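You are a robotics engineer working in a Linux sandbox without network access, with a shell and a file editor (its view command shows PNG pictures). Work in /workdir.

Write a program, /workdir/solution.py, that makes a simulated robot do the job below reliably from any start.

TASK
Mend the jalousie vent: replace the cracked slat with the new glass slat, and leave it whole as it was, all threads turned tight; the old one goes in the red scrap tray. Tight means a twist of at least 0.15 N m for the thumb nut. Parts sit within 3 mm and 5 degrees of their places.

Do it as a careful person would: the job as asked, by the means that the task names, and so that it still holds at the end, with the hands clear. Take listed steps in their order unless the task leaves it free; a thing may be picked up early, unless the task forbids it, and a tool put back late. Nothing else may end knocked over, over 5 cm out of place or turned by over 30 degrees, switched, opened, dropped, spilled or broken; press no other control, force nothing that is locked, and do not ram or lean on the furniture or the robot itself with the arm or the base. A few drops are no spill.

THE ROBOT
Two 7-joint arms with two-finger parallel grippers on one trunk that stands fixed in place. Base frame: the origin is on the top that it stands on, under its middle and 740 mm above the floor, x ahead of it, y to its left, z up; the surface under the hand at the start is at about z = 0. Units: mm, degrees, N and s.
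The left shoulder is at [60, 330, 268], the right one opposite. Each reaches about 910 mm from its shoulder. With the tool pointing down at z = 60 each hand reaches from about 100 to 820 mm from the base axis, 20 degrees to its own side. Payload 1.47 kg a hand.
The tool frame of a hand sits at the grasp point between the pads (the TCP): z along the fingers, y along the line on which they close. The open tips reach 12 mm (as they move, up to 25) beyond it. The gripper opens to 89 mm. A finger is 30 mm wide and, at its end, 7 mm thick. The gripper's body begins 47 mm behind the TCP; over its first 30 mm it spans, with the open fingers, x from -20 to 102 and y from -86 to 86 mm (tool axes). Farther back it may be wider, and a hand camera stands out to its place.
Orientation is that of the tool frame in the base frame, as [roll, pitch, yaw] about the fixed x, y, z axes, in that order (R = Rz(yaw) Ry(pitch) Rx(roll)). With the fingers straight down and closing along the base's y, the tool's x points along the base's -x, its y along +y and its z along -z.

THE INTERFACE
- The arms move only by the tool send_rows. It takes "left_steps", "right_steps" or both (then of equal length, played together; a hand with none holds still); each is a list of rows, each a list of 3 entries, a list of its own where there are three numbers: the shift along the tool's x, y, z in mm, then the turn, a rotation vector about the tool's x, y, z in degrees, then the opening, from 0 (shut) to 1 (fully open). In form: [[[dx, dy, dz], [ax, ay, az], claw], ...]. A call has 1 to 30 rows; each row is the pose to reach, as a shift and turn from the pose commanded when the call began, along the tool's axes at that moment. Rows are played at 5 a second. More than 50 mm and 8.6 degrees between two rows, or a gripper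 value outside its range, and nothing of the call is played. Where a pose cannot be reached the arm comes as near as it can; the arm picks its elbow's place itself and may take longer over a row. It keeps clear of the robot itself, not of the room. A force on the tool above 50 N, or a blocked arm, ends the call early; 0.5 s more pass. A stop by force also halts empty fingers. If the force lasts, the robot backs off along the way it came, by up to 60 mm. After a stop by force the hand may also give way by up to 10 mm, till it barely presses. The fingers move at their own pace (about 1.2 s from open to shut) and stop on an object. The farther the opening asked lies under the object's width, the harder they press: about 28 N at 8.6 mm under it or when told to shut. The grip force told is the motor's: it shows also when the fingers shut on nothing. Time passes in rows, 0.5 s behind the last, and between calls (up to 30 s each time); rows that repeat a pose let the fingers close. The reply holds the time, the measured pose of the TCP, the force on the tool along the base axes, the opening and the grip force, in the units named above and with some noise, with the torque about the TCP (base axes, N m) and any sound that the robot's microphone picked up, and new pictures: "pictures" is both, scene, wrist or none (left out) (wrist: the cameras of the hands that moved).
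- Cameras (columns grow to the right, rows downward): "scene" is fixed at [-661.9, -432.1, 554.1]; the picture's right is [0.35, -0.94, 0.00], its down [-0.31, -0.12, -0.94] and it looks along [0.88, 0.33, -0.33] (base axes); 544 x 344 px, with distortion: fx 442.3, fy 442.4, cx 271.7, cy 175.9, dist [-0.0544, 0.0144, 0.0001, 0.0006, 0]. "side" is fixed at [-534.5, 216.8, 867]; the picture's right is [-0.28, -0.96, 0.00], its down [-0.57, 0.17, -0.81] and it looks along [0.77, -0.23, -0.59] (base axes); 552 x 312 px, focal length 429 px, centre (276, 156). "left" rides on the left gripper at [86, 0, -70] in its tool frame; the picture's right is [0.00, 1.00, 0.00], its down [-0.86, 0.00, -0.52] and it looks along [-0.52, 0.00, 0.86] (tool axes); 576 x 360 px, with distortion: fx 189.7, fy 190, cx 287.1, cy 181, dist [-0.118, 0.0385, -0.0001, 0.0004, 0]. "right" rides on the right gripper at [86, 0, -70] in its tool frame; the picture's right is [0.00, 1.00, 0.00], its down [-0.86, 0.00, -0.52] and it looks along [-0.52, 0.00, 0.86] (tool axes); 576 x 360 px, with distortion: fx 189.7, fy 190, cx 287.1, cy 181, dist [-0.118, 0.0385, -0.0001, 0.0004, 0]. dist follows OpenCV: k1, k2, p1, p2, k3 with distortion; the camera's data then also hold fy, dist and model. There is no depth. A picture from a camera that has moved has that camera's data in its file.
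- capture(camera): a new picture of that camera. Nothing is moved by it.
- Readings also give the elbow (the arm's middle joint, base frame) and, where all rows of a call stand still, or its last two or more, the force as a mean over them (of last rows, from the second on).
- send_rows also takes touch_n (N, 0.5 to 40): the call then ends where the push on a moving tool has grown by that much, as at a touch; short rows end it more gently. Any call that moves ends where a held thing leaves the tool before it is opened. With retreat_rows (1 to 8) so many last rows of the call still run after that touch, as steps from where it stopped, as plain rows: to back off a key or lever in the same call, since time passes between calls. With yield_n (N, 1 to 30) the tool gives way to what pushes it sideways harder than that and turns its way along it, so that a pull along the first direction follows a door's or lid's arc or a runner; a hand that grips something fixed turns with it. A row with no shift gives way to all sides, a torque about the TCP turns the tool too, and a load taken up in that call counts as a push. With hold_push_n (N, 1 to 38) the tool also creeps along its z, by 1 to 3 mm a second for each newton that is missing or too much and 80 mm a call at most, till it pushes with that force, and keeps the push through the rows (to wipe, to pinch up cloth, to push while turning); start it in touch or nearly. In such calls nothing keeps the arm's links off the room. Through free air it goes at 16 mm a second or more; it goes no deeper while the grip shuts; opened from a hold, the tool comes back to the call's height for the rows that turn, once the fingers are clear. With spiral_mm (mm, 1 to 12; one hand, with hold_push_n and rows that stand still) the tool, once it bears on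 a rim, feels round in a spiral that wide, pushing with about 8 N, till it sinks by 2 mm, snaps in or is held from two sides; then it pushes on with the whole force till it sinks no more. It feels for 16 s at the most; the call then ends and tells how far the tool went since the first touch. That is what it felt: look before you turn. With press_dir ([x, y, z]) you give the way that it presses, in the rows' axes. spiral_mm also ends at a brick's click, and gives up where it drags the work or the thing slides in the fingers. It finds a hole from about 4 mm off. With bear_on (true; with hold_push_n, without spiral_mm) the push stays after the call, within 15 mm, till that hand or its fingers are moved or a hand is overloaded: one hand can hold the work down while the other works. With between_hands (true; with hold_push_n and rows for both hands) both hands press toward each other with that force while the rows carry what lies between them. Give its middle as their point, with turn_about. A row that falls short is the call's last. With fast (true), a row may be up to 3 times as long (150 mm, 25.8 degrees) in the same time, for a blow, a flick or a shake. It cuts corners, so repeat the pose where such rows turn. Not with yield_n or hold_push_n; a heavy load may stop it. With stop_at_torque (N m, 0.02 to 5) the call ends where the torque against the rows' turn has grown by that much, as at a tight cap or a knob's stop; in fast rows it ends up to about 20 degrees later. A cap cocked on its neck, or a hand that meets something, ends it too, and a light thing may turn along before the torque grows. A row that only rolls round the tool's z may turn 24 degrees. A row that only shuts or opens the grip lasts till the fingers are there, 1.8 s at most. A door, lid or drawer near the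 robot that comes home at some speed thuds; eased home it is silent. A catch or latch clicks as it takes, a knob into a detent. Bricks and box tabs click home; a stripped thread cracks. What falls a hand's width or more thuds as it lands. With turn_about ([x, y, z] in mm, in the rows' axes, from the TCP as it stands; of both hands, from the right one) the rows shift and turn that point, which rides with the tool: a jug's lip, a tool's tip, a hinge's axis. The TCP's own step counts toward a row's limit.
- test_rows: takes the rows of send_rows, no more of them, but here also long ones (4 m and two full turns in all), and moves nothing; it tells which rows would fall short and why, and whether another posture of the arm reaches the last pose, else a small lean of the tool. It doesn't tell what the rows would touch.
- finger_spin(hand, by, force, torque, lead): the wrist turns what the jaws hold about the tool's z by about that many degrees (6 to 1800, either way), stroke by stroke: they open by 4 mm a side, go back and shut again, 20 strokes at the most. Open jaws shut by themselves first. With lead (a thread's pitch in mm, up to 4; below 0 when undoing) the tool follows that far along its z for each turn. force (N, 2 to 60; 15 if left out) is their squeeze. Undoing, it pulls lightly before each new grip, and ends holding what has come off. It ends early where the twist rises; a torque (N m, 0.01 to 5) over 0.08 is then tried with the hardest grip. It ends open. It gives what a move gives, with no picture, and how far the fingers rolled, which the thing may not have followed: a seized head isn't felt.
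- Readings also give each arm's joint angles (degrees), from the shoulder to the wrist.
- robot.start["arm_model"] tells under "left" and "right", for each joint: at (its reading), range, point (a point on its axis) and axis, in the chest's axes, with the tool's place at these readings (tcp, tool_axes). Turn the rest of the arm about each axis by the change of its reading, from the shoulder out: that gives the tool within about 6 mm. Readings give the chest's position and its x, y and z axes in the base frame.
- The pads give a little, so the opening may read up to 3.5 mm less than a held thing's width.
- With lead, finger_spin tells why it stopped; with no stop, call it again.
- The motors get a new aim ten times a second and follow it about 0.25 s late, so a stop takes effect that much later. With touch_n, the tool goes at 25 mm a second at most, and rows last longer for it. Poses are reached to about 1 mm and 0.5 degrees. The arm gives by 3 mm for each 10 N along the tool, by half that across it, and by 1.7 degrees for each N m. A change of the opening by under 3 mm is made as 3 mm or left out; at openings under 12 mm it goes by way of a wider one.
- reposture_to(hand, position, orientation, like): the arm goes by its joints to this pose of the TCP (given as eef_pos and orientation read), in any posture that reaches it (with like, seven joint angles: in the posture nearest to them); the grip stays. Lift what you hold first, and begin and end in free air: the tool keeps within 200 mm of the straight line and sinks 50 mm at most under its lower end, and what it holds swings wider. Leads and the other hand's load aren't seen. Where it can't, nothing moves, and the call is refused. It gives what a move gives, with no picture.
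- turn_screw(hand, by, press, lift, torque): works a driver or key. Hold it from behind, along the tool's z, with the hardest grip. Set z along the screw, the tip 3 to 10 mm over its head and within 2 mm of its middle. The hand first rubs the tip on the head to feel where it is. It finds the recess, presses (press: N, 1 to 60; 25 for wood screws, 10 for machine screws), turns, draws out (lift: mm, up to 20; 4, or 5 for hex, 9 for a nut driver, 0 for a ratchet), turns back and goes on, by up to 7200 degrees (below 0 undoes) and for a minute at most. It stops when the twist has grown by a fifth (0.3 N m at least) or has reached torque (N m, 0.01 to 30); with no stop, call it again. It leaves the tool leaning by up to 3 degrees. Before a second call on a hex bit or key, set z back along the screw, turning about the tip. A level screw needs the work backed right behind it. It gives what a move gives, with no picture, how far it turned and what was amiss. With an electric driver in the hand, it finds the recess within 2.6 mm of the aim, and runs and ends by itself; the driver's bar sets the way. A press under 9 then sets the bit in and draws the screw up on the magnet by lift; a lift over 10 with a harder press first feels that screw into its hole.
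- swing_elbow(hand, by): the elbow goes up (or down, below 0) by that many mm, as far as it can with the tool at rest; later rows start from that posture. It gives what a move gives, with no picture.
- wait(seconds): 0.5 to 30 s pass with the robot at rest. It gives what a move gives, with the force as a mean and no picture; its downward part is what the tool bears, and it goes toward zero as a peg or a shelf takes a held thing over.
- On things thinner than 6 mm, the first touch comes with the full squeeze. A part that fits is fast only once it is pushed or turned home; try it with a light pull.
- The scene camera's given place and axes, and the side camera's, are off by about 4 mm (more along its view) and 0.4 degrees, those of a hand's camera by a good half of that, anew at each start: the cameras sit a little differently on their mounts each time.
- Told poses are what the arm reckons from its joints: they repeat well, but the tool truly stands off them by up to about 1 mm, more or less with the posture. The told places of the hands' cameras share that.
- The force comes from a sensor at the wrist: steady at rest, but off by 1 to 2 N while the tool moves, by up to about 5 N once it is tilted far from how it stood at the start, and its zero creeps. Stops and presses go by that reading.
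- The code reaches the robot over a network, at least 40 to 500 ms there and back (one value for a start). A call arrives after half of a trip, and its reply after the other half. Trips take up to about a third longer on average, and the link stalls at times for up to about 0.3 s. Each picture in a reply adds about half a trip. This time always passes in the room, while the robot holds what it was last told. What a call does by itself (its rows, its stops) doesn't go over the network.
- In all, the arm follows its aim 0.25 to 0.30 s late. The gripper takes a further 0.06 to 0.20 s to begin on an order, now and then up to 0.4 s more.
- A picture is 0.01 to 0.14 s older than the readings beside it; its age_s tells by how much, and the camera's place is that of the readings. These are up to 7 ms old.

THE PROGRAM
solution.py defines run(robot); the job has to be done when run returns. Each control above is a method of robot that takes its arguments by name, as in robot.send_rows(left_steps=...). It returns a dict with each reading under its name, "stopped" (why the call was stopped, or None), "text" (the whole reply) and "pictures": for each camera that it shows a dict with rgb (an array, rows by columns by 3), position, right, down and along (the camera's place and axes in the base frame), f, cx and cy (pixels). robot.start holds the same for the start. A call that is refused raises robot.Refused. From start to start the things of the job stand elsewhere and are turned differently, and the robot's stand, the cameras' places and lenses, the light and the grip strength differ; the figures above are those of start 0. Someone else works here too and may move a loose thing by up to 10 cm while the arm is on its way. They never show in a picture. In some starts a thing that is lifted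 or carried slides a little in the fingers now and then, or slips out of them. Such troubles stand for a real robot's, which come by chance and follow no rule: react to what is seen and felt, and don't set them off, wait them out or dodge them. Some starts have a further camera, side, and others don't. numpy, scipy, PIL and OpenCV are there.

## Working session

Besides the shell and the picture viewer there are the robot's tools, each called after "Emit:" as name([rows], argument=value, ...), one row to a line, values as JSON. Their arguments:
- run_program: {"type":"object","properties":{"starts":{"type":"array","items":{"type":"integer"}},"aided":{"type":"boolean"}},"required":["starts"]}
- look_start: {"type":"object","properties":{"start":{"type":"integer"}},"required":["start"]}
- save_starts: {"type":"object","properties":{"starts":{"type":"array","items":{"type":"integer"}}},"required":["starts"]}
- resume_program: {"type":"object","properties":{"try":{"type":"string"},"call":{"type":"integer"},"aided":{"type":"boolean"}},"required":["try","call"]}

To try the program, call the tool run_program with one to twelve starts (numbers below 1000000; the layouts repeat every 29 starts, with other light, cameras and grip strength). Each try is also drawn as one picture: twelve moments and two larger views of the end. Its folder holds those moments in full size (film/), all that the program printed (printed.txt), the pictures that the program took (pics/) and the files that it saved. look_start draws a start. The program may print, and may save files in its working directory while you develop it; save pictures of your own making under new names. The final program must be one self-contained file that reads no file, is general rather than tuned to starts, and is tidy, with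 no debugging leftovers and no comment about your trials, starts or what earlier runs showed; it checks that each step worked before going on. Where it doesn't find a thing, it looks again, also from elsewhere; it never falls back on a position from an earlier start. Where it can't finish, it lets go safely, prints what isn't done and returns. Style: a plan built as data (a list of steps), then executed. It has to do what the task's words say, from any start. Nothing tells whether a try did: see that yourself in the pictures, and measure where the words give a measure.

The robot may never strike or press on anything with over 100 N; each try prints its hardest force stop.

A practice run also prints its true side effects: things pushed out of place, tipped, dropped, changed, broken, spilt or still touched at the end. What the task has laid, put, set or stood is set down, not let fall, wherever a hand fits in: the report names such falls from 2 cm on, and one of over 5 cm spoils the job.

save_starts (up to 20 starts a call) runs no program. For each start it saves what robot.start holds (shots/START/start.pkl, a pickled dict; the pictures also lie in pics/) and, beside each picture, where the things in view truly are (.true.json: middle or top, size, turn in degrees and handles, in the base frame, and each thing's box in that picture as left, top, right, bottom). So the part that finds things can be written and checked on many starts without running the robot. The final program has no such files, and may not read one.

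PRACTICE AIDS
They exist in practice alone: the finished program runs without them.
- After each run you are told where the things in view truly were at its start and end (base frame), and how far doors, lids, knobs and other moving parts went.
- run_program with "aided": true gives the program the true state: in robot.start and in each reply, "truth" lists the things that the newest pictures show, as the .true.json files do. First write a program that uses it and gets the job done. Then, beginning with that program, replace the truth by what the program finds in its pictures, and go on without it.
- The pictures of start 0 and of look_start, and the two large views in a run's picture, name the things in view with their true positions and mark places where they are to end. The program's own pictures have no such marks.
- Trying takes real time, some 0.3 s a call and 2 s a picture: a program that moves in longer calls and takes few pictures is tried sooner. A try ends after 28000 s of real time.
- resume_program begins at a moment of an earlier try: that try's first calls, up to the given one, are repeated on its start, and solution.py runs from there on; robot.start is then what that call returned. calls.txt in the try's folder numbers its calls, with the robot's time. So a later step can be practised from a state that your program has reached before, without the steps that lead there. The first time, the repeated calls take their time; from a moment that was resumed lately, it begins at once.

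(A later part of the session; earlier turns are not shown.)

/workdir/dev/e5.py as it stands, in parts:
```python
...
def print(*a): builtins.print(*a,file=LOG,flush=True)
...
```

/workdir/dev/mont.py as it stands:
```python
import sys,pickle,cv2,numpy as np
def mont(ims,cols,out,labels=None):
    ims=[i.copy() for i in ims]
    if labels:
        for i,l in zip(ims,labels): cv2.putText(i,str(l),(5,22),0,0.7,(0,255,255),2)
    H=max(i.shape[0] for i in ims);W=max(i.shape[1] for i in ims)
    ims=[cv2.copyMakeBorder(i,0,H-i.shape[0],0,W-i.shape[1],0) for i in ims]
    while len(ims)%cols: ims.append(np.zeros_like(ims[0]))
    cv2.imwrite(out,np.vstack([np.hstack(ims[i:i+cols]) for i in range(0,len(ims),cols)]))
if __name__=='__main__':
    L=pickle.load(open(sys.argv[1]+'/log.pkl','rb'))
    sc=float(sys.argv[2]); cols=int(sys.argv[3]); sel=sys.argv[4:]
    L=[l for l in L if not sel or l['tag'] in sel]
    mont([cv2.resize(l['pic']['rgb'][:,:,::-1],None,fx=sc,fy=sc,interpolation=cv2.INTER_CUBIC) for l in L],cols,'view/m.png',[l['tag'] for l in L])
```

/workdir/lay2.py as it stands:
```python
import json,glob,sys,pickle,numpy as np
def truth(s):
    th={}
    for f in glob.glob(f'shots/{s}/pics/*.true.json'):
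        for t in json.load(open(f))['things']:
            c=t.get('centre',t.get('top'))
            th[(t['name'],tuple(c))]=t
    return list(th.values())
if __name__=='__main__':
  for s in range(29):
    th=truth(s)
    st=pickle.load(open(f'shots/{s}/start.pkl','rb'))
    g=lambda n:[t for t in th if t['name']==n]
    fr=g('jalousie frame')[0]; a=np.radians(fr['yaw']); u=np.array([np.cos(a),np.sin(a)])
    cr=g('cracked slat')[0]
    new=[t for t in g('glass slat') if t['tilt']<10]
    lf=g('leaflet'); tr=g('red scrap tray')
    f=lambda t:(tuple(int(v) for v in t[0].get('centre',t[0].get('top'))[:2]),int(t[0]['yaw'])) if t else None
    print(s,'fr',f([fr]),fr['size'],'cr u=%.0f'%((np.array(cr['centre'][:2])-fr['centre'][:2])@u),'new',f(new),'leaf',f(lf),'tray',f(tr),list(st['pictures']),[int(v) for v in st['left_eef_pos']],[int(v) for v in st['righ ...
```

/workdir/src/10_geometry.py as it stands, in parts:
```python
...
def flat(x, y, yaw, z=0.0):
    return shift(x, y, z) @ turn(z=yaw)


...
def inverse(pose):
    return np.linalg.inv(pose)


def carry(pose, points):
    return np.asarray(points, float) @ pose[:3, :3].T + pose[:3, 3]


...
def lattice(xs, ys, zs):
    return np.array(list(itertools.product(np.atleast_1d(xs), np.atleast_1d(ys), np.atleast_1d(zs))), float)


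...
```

View /workdir/view/m.png

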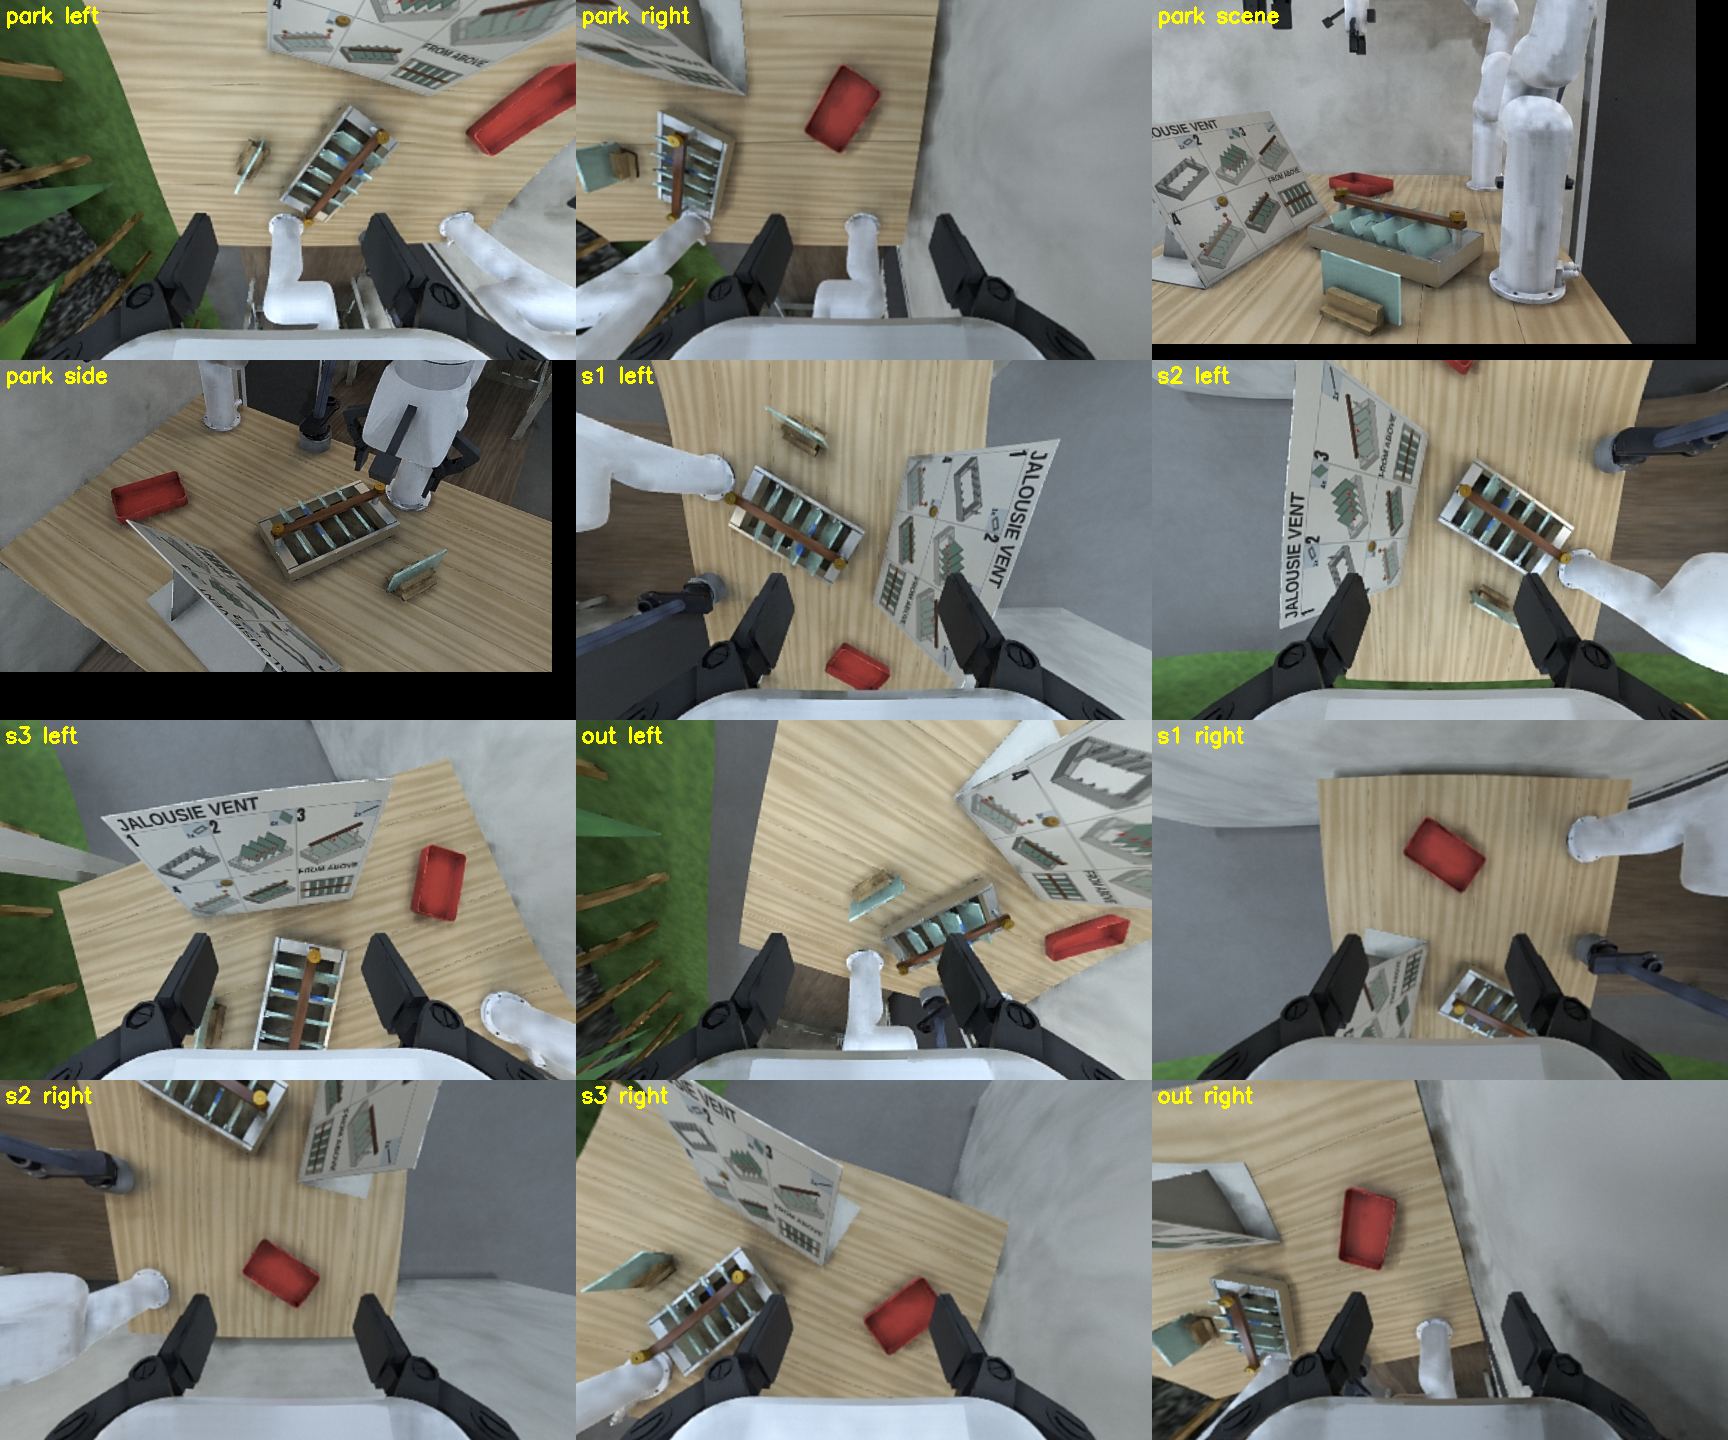

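```bash
cd /workdir
python3 - <<'E'
import pickle,cv2,sys,numpy as np
sys.path.insert(0,'dev')
from mont import mont
ims=[];lab=[]
for s in (8,14,18,21):
    L=pickle.load(open(f'runs/007_start{s}/log.pkl','rb'))
    for l in L:
        if l['tag']=='park' and l['cam']!='scene': ims.append(l['pic']['rgb'][:,:,::-1]); lab.append(f"{s} {l['cam']}")
mont(ims,3,'view/m.png',lab)
E
```

```text
(no output)
```

View /workdir/view/m.png

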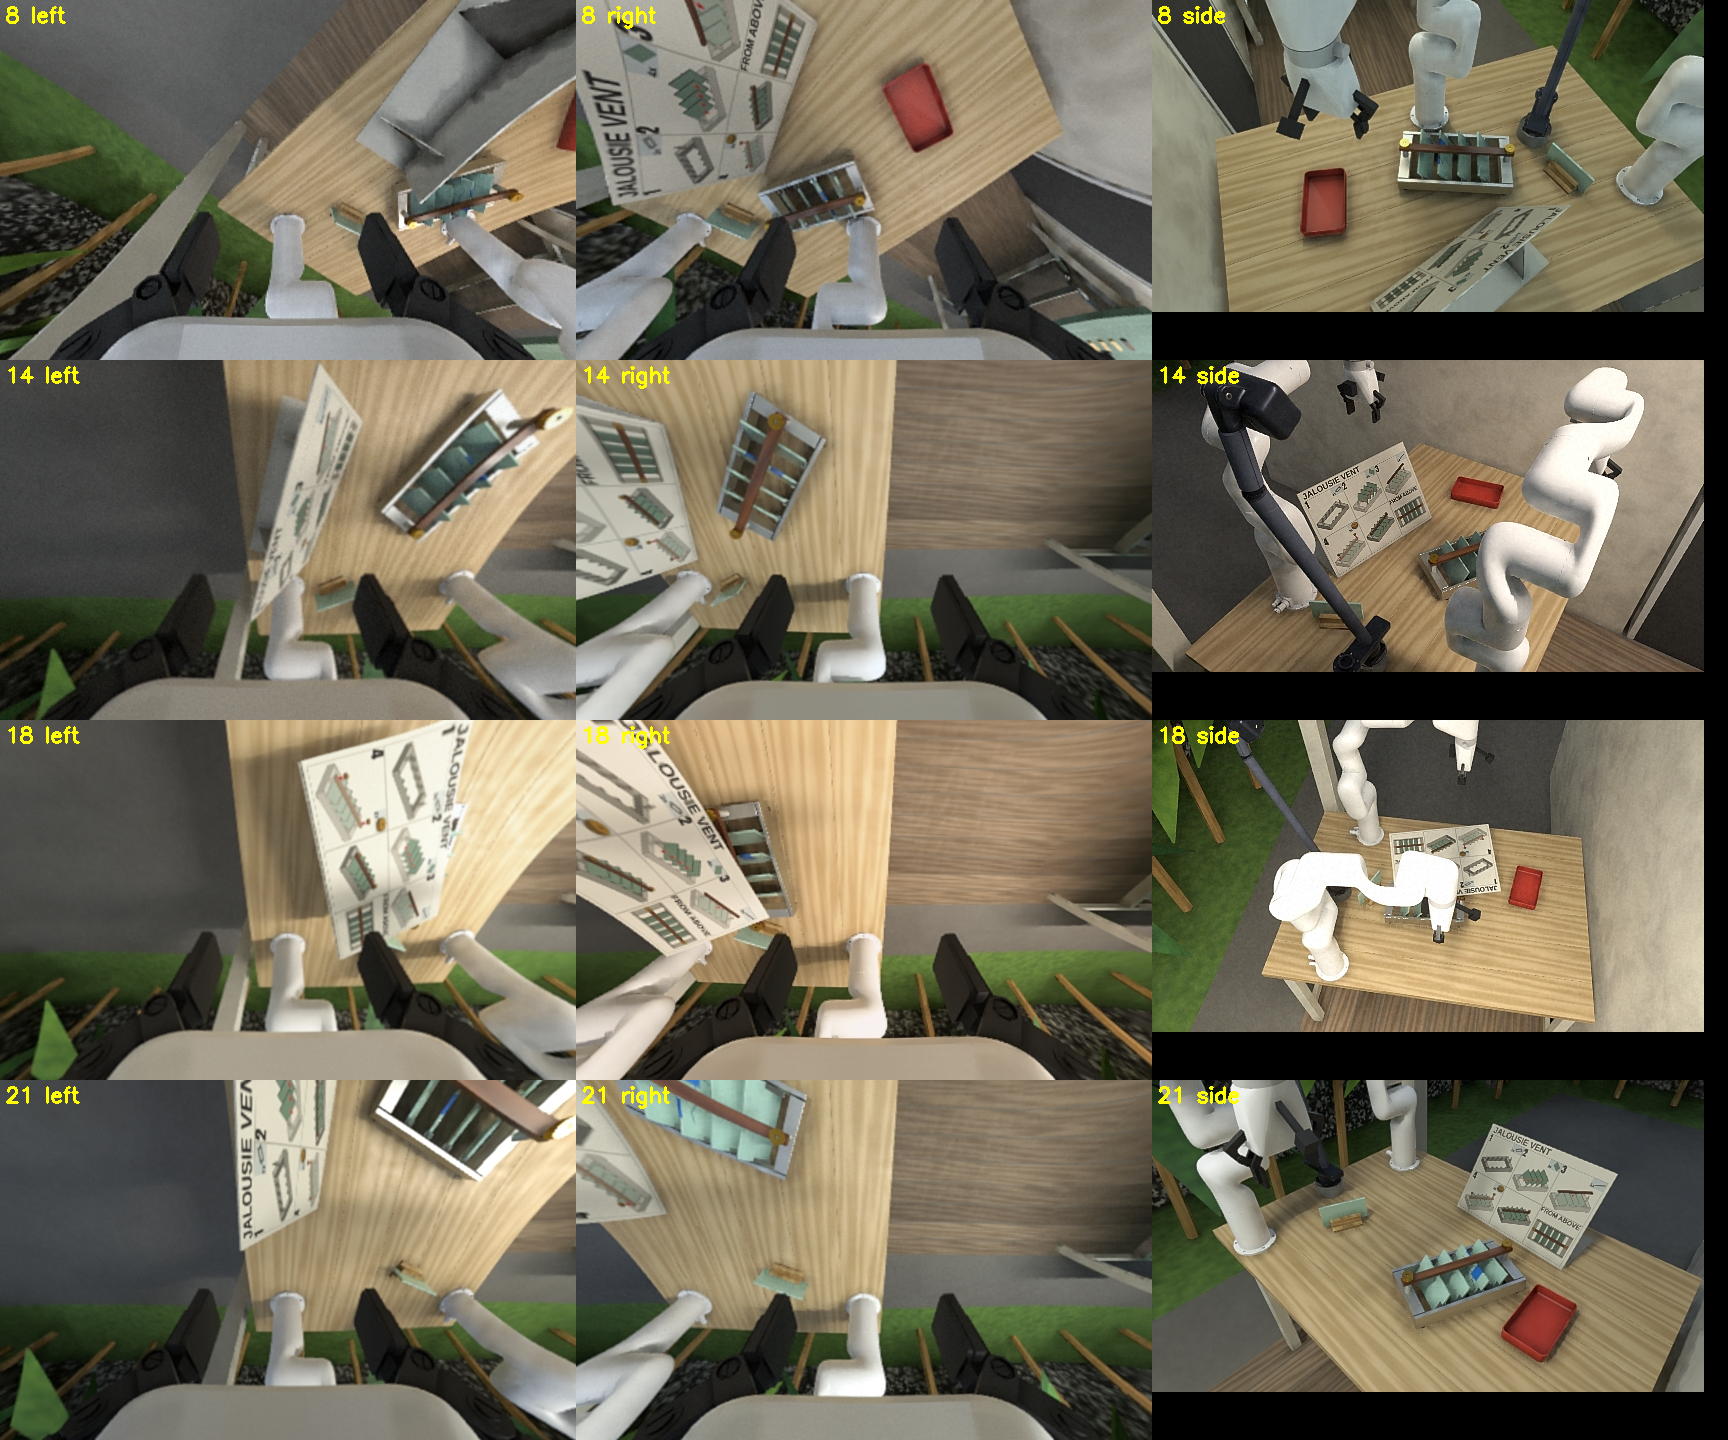

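```bash
cd /workdir && cut -c1-190 runs/007_start174/log.txt | sed -e 's/ M \[[^]]*\]//' | tail -52; python3 - <<'E'
import sys; sys.path.insert(0,'/workdir')
from lay2 import truth
for s in (0,18,8): print([t for t in truth(s) if t['name']=='leaflet'])
E
```

```text
st t87/132 [286.5, -63.9, 126.3] e [-0.7  0.  -0.3] [-0.  -0.1  0.3] F [-0.2, -0.1, -0.1] g 27.3 22.8 J7 -116.3  
pull t89/136 [286.4, -64.4, 141.4] e [-0.8 -0.5 -0.2] [-0.  -0.1  0.1] F [0.1, -0.2, -0.6] g 27.3 22.6 J7 -116.0  
set t99/152 [299.6, -200.1, 26.7] e [0. 0. 0.] [0. 0. 0.] F [-0.2, 0.1, 0.5] g 26.7 22.4 J7 -6.5 stopped in row 5 (right hand): the force on the tool changed by as much
at t105/158 [551.5, 56.7, 120.1] e [ 0.7 -0.2  0.1] [-0.1 -0.1  0. ] F [-0.5, -0.1, 1.0] g 50.5 0.0 J7 5.8  
st t111/168 [550.3, 56.6, 120.0] e [-0.5 -0.3 -0.7] [ 0.  -0.   0.2] F [-3.2, 0.3, -0.6] g 27.9 22.2 J7 -116.7  
st t172/270 [550.9, 56.8, 125.7] e [ 0.1 -0.1 -0.9] [-0.  -0.2 -0.1] F [-0.5, 0.3, -0.3] g 27.3 22.2 J7 -116.6  
pull t174/273 [550.9, 56.6, 141.4] e [ 0.1 -0.3 -0.2] [-0.  -0.2 -0.3] F [-0.1, 0.1, -0.3] g 27.3 22.0 J7 -116.8  
set t185/290 [371.1, -299.8, 24.9] e [0. 0. 0.] [0. 0. 0.] F [-0.7, 0.1, 0.7] g 26.7 21.3 J7 -28.4 stopped in row 5 (right hand): the force on the tool changed by as 
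bar t196/301 [416.1, -3.9, 108.1] e [-2.9 -0.4  0.1] [-0.2  0.1  0.1] F [-0.2, 0.1, 0.0] g 40.3 0.1 J7 20.9  
grip t198/303 [416.2, -3.8, 108.5] e [-2.8 -0.3  0.5] [-0.1  0.   0.1] F [-0.1, 0.0, 0.2] g 22.0 22.9 J7 20.9  
lift t201/308 [413.8, -3.8, 144.8] e [-2.4  0.   0.3] [-0.   0.1  0.1] F [-0.2, 0.2, -0.5] g 22.0 23.2 J7 20.0  
set t206/315 [516.7, -122.2, 43.2] e [0. 0. 0.] [0. 0. 0.] F [-0.2, 0.7, 1.2] g 22.0 22.4 J7 2.8 stopped in row 2 (right hand): the force on the tool changed by as muc
every row is in reach
hover t213/321 [487.0, 26.9, 121.3] e [-0.3 -0.9 -0.1] [-0.1  0.3 -0. ] F [0.1, -0.5, -0.4] g 16.1 0.0 J7 -71.5  
sl t217/324 [464.5, 16.8, 81.5] e [-0.8 -0.9  0.3] [-0.1  0.3 -0.2] F [0.5, -1.0, 0.0] g 16.1 0.0 J7 -66.9  
grip t218/326 [464.8, 17.0, 81.3] e [-0.5 -0.7  0.1] [-0.1  0.1 -0.3] F [1.5, -0.4, -0.1] g 5.9 22.7 J7 -66.7  
out t221/331 [490.2, 28.4, 128.9] e [-0.4 -0.4  0.5] [-0.   0.1 -0.1] F [0.1, -0.7, -1.8] g 5.9 22.2 J7 -72.8  
   T [('jalousi', [419.0, -4.0, 53.0], 24.0, 0), ('cracked', [470.0, 19.0, 92.0], 25.0, 31)]
== (0, 1.5) over t223/333 [489.8, 29.5, 129.1] e [-0.1 -0.7  0.7] [0.  0.1 0.1] F [0.4, -0.6, -2.1] g 5.9 22.6 J7 -72.9  
touch t226/339 [470.3, 20.7, 93.3] e [0. 0. 0.] [0. 0. 0.] F [1.7, -0.8, -3.3] g 5.9 22.6 J7 -67.6 stopped in row 13 (right hand): the force on the tool changed by as 
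   at [-0.6  1.1 13.7]
   T [('jalousi', [419.0, -4.0, 53.0], 24.0, 0), ('cracked', [451.0, 12.0, 57.0], 24.0, 30)]
== (0, -1.5) over t230/345 [491.1, 27.9, 128.6] e [-0.1  0.5  0.2] [0.1 0.4 0. ] F [0.3, -0.7, -2.0] g 5.9 22.5 J7 -73.3  
touch t233/351 [474.0, 19.9, 97.3] e [0. 0. 0.] [0. 0. 0.] F [0.2, -0.6, -2.0] g 5.9 22.4 J7 -68.4 stopped in row 11 (right hand): the force on the tool changed by as 
   at [-0.  -1.2 18.6]
   T [('jalousi', [419.0, -4.0, 53.0], 24.0, 0), ('cracked', [454.0, 11.0, 61.0], 25.0, 31)]
== (0, 3) over t236/357 [489.9, 31.9, 128.3] e [ 0.6  0.4 -0.1] [0.1 0.3 0. ] F [0.1, -0.9, -2.0] g 5.9 22.8 J7 -73.9  
touch t239/361 [480.1, 26.0, 111.4] e [0. 0. 0.] [0. 0. 0.] F [0.7, -1.3, -1.6] g 5.9 22.6 J7 -69.7 stopped in row 7 (right hand): the force on the tool changed by as 
   at [-0.4  1.8 34.9]
   T [('jalousi', [419.0, -4.0, 53.0], 24.0, 0), ('cracked', [460.0, 17.0, 75.0], 25.0, 31)]
== (0, -3) over t242/366 [491.4, 26.7, 127.5] e [-0.4  0.6 -0.9] [ 0.   0.1 -0. ] F [0.2, -0.8, -1.9] g 5.9 22.8 J7 -72.9  
touch t246/372 [470.1, 18.0, 89.7] e [0. 0. 0.] [0. 0. 0.] F [-0.9, 0.9, -2.0] g 5.9 22.3 J7 -67.8 stopped in row 13 (right hand): the force on the tool changed by as m
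   at [ 0.2 -1.3  9.9]
   T [('jalousi', [419.0, -4.0, 53.0], 24.0, 0), ('cracked', [450.0, 10.0, 53.0], 24.0, 31)]
== (0, 4.5) over t249/378 [488.6, 32.5, 128.4] e [-0.1 -0.4 -0. ] [-0.3  0.  -0.1] F [0.3, -0.8, -2.0] g 5.9 22.1 J7 -73.8  
touch t252/382 [480.4, 26.6, 111.4] e [0. 0. 0.] [0. 0. 0.] F [1.5, -2.7, -0.6] g 5.9 22.3 J7 -69.9 stopped in row 7 (right hand): the force on the tool changed by as mu
   at [ 0.1  2.2 35.2]
   T [('jalousi', [419.0, -4.0, 53.0], 24.0, 0), ('cracked', [460.0, 17.0, 75.0], 24.0, 31)]
== (0, -4.5) over t255/388 [491.5, 26.1, 128.5] e [-0.9  1.4  0.1] [ 0.4 -0.2  0. ] F [0.2, -0.7, -1.7] g 5.9 22.5 J7 -72.5  
touch t257/392 [480.6, 22.8, 110.2] e [0. 0. 0.] [0. 0. 0.] F [-0.5, 0.5, -1.3] g 5.9 23.3 J7 -69.7 stopped in row 8 (right hand): the force on the tool changed by as m
   at [-0.5 -1.3 33.4]
   T [('jalousi', [419.0, -4.0, 53.0], 24.0, 0), ('cracked', [461.0, 14.0, 73.0], 25.0, 31)]
== (0, 6) over t261/398 [489.1, 33.3, 128.2] e [ 1.  -1.  -0.2] [-0.2 -0.2  0. ] F [0.2, -0.5, -1.8] g 5.9 22.5 J7 -73.6  
touch t263/401 [481.8, 29.9, 115.9] e [0. 0. 0.] [0. 0. 0.] F [0.2, -1.0, -2.0] g 5.9 22.3 J7 -70.5 stopped in row 6 (right hand): the force on the tool changed by as mu
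   at [ 0.   4.6 40.4]
   T [('jalousi', [419.0, -4.0, 53.0], 24.0, 0), ('cracked', [462.0, 21.0, 79.0], 24.0, 31)]
slot t276/419 [472.7, 22.0, 106.2] e [0. 0. 0.] [0. 0. 0.] F [-0.2, 0.3, 0.8] g 88.7 0.2 J7 -68.4 stopped in row 3 (right hand): the force on the tool passed its limit
slot t280/424 [487.2, 0.9, 100.5] e [5.9 3.3 9.1] [ 0.6 -1.8 -0.2] F [5.5, 4.0, 12.1] g 88.7 0.0 J7 -70.2  ['stops so far: 1, the hardest at 74 N']
slot t284/429 [463.6, -4.9, 125.5] e [-0.1  0.1  0.5] [-0.3  0.2 -0. ] F [-0.5, -0.1, 0.4] g 88.7 0.1 J7 -67.3  ['stops so far: 1, the hardest at 74 N']
slot t290/434 [363.8, -28.4, 151.0] e [-0.7  0.1  1. ] [-0.3  0.1 -0. ] F [-0.6, -0.1, 0.2] g 88.7 0.1 J7 19.3  ['stops so far: 1, the hardest at 74 N']
slot t296/439 [397.9, 41.8, 130.1] e [-0.3 -0.2  0.1] [-0.3  0.1 -0. ] F [-0.8, 0.1, 0.4] g 88.7 0.0 J7 30.4  ['stops so far: 1, the hardest at 74 N']
slot t302/444 [478.6, 23.5, 111.4] e [0. 0. 0.] [0. 0. 0.] F [0.4, 0.2, 2.0] g 89.3 1.4 J7 106.0 stopped in row 3 (right hand): the force on the tool passed its limit 
[{'name': 'leaflet', 'centre': [590.0, 310.0, 133.0], 'size': [420.0, 193.0, 265.0], 'yaw': 1.0, 'tilt': 0, 'foot_top_z': [0.0, 265.0], 'box': [310, -18, 1340, 505]}]
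[{'name': 'leaflet', 'centre': [431.0, 112.0, 128.0], 'size': [420.0, 193.0, 265.0], 'yaw': -165.0, 'tilt': 75, 'foot_top_z': [0.0, 256.0], 'box': [-139, -320, 421, 266]}]
[{'name': 'leaflet', 'centre': [521.0, -44.0, 133.0], 'size': [420.0, 193.0, 265.0], 'yaw': -30.0, 'tilt': 0, 'foot_top_z': [0.0, 265.0], 'box': [230, 101, 416, 317]}]
```

```bash
cd /workdir && python3 dev/mont.py runs/007_start174 1.5 2 slot0 slot1 slot2 slot3 slot4 slot5
```

```text
(no output)
```

View /workdir/view/m.png

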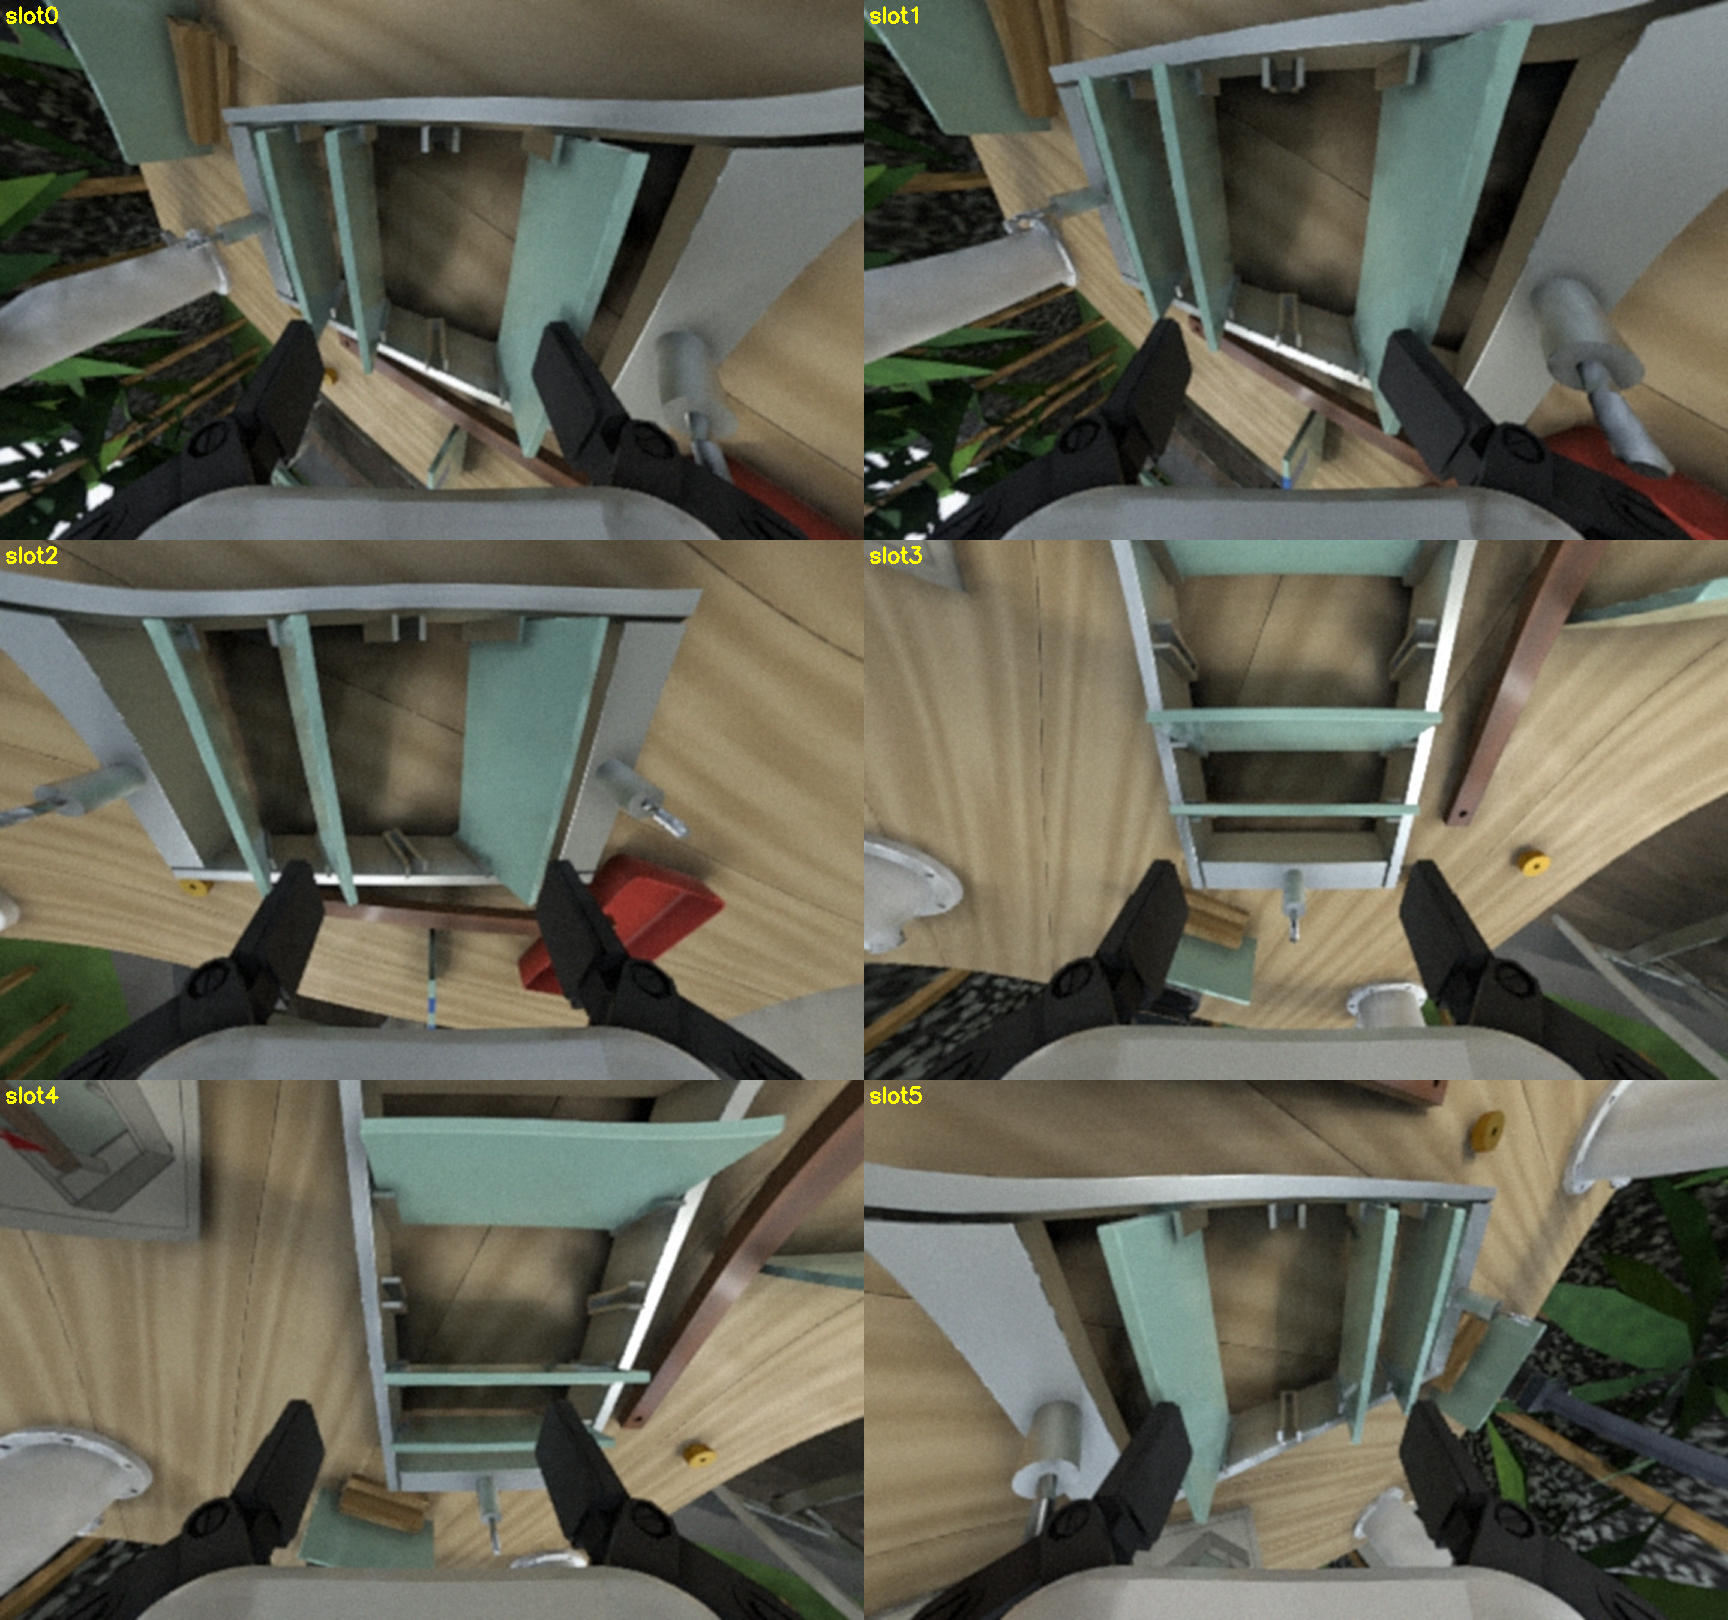

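```bash
cd /workdir
cat > dev/colstat.py <<'E'
import pickle,sys,glob,numpy as np,cv2
sys.path.insert(0,'/workdir')
from lay2 import truth
for f in ['00_head','10_geometry']: exec(open(f'/workdir/src/{f}.py').read())
def proj(p,X):
    R=np.array([p['right'],p['down'],p['along']]); c=(X-p['position'])@R.T
    K=np.array([[p['f'],0,p['cx']],[0,p.get('fy',p['f']),p['cy']],[0,0,1.]])
    uv=cv2.projectPoints(c,np.zeros(3),np.zeros(3),K,np.array(p.get('dist',[0]*5),float))[0][:,0]
    H,W=p['rgb'].shape[:2]
    ok=(c[:,2]>20)&(uv[:,0]>2)&(uv[:,0]<W-3)&(uv[:,1]>2)&(uv[:,1]<(H-3 if p['f']>300 else 205))
    return uv[ok].round().astype(int)
def ab(rgb):
    l=np.log(rgb.astype(np.float32)+8); return np.stack([l[...,0]-l[...,1],l[...,2]-l[...,1],l[...,1]],-1)
pics=[]
for s in range(29):
    if s==18: continue
    st=pickle.load(open(f'shots/{s}/start.pkl','rb'))
    pics+=[(s,c,p) for c,p in st['pictures'].items()]
for s in (8,14,21,11):
    pics+=[(s,l['cam'],l['pic']) for l in pickle.load(open(f'runs/007_start{s}/log.pkl','rb'))]
S={};W=[]
for s,c,p in pics:
    th=truth(s); g=lambda n:[t for t in th if t['name']==n]
    P=lambda t:flat(*t.get('centre',t.get('top'))[:2],t['yaw'])
    F=P(g('jalousie frame')[0]); N=P([t for t in g('glass slat') if t['tilt']<10][0]); T=P(g('red scrap tray')[0]); L=P(g('leaflet')[0])
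    pts=dict(wood=np.r_[carry(F,lattice(np.linspace(-150,150,10),[-150,-130,130,150],0)),carry(T,lattice([-110,-90],np.linspace(-80,80,8),0))],
      nut=carry(F,lattice([-152,-138,138,152],[-6,6],106)),bar=carry(F,lattice(np.linspace(-110,110,12),0,92)),
      glass=carry(N,lattice(0,[-50,0,50],[50,60,70])),tray=carry(T,lattice([-30,0,30],[-60,0,60],20)),
      rail=carry(F,lattice([-148,148],[-60,-40,40,60],42)),paper=carry(L,np.array([(x,-96+136*t,265*t) for x in(-200,-70,70,200) for t in (.05,.45,.8)])))
    A=ab(cv2.GaussianBlur(p['rgb'],(3,3),0))
    uv=proj(p,pts['wood'])
    if len(uv)<15: continue
    w=np.median(A[uv[:,1],uv[:,0]],0); W.append((c in('left','right'),*w))
    if c in ('left','right'):
      for k,X in pts.items():
        uv=proj(p,X)
        if len(uv)>2: S.setdefault(k,[]).append(np.median(A[uv[:,1],uv[:,0]],0)-w)
W=np.array(W); np.set_printoptions(precision=2,suppress=True)
for k in (0,1): print('wood',k,np.percentile(W[W[:,0]==k,1:],[0,5,50,95,100],axis=0).T)
for k,v in S.items(): print(k,len(v),*np.percentile(v,[3,15,50,85,97],axis=0).T)
E
python3 dev/colstat.py
```

```text
wood 0 [[-0.09 -0.03  0.13  0.2   0.22]
 [-0.34 -0.32 -0.25 -0.06 -0.01]
 [ 4.36  4.62  4.86  5.05  5.2 ]]
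wood 1 [[ 0.04  0.06  0.12  0.17  0.19]
 [-0.34 -0.3  -0.25 -0.17 -0.16]
 [ 4.54  4.74  5.02  5.2   5.26]]
wood 91 [0. 0. 0. 0. 0.] [0. 0. 0. 0. 0.] [0. 0. 0. 0. 0.]
nut 79 [-0.11 -0.02  0.07  0.13  0.15] [-0.76 -0.7  -0.56 -0.35 -0.05] [-0.6  -0.4  -0.12  0.3   0.47]
bar 76 [0.02 0.06 0.18 0.24 0.26] [-0.08 -0.04  0.04  0.18  0.22] [-0.78 -0.73 -0.59 -0.36 -0.22]
rail 80 [-0.19 -0.16 -0.12 -0.08  0.02] [-0.1   0.14  0.21  0.26  0.3 ] [-0.41 -0.02  0.18  0.31  0.44]
paper 67 [-0.11 -0.1  -0.09 -0.08 -0.07] [0.11 0.14 0.16 0.17 0.19] [-0.19 -0.06  0.01  0.14  0.22]
glass 33 [-0.27 -0.26 -0.23 -0.18 -0.14] [0.04 0.07 0.12 0.15 0.19] [-0.31 -0.22 -0.06  0.15  0.34]
tray 36 [0.66 0.72 0.8  0.83 0.84] [0.08 0.09 0.1  0.13 0.15] [-0.95 -0.92 -0.88 -0.77 -0.58]
```

```bash
cd /workdir && cat > src/20_views.py <<'E'


# ---------------------------------------------------------------- pictures

# Colours as log(red / green), log(blue / green) and log(green), told from those of the table's wood.
WOOD = vec(0.12, -0.25, 5.0)
COLOURS = {
    "wood": (0.0, 0.0, -0.1), "oak": (0.12, -0.2, -0.5), "yellow": (0.08, -0.5, 0.0), "brown": (0.22, 0.06, -0.6),
    "red": (0.65, 0.1, -0.8), "glass": (-0.24, 0.11, -0.1), "white": (-0.11, 0.19, 0.1), "blue": (-0.5, 0.6, -0.5),
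    "leaf": (-0.3, -0.3, -0.9), "black": (-0.1, 0.2, -1.4)}
COLOUR_SCALE = vec(1.0, 1.0, 0.12)


def sample(image, pixels):
    """The image's values at these pixels, which lie along the last axis."""
    grid = pixels.reshape(len(pixels), -1, 2).astype(np.float32)
    values = cv2.remap(image, grid, None, cv2.INTER_LINEAR, borderMode=cv2.BORDER_REPLICATE)
    return values.reshape(pixels.shape[:-1] + image.shape[2:])


class View:
    """One picture, its camera, and for each colour a map of how likely a pixel is of it."""

    def __init__(self, picture, mount=np.eye(4), hidden_by=()):
        self.rgb = picture["rgb"].astype(np.float32)
        self.told = np.eye(4)
        self.told[:3] = np.column_stack([picture[key] for key in ("right", "down", "along", "position")])
        self.pose = self.told @ mount
        self.focal = vec(picture["f"], picture.get("fy", picture["f"]))
        self.centre = vec(picture["cx"], picture["cy"])
        self.distortion = picture.get("dist", [0.0] * 5)
        self.hidden_by = list(hidden_by)
        tone = np.log(cv2.GaussianBlur(self.rgb, (0, 0), 0.6) + 8)
        tone = np.stack([tone[..., 0] - tone[..., 1], tone[..., 2] - tone[..., 1], tone[..., 1]], axis=-1)
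        some, wood = tone[::4, ::4].reshape(-1, 3), WOOD
        for reach in (0.1, 0.08, 0.06):
            near = some[np.linalg.norm((some - wood) * COLOUR_SCALE, axis=1) < reach]
            wood = np.median(near, axis=0) if len(near) > 100 else wood
        apart = np.stack([np.square((tone - wood - colour) * COLOUR_SCALE).sum(axis=-1) for colour in COLOURS.values()])
        odds = np.exp((apart.min(axis=0) - apart) / 0.01).astype(np.float32)
        self.maps = dict(zip(COLOURS, odds / odds.sum(axis=0)))

    def project(self, points, pose=None):
        """The pixels of the points, and which of them lie in the picture."""
        local = carry(inverse(self.pose if pose is None else pose), points)
        ray = local[..., :2] / np.maximum(local[..., 2:], 1.0)
        x, y = ray[..., 0], ray[..., 1]
        k1, k2, p1, p2, k3 = self.distortion
        r2 = x * x + y * y
        skew = np.stack([2 * p1 * x * y + p2 * (r2 + 2 * x * x), p1 * (r2 + 2 * y * y) + 2 * p2 * x * y], axis=-1)
        pixels = (ray * (1 + r2 * (k1 + r2 * (k2 + r2 * k3)))[..., None] + skew) * self.focal + self.centre
        inside = np.all((pixels > 3) & (pixels < vec(*self.rgb.shape[1::-1]) - 4), axis=-1)
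        return pixels, inside & (local[..., 2] > 10) & (r2 < 5)
E
cat > dev/t_col.py <<'E'
import pickle,sys,time
sys.path.insert(0,'dev')
from mont import mont
for f in ['00_head','10_geometry','20_views']: exec(open(f'/workdir/src/{f}.py').read())
PAL=dict(wood=(150,190,220),oak=(40,90,140),yellow=(0,255,255),brown=(120,0,160),red=(0,0,255),glass=(0,255,0),white=(255,255,255),blue=(255,0,0),leaf=(0,90,0),black=(0,0,0))
def paint(v): return sum(v.maps[k][...,None]*np.array(c) for k,c in PAL.items()).astype(np.uint8)
if __name__=='__main__':
  ims=[]
  for r,i in [('007_start8',0),('007_start14',1),('007_start18',3),('007_start21',3),('006_start15',1),('006_start15',27),('007_start174',-3),('003_start0',9)]:
    l=pickle.load(open(f'runs/{r}/log.pkl','rb'))[i]; t=time.time(); v=View(l['pic']); print(time.time()-t)
    ims+=[l['pic']['rgb'][:,:,::-1],paint(v)]
  mont([cv2.resize(i,None,fx=.8,fy=.8) for i in ims],4,'view/m.png')
E
python3 dev/t_col.py | tail -1
```

```text
0.08968472480773926
```

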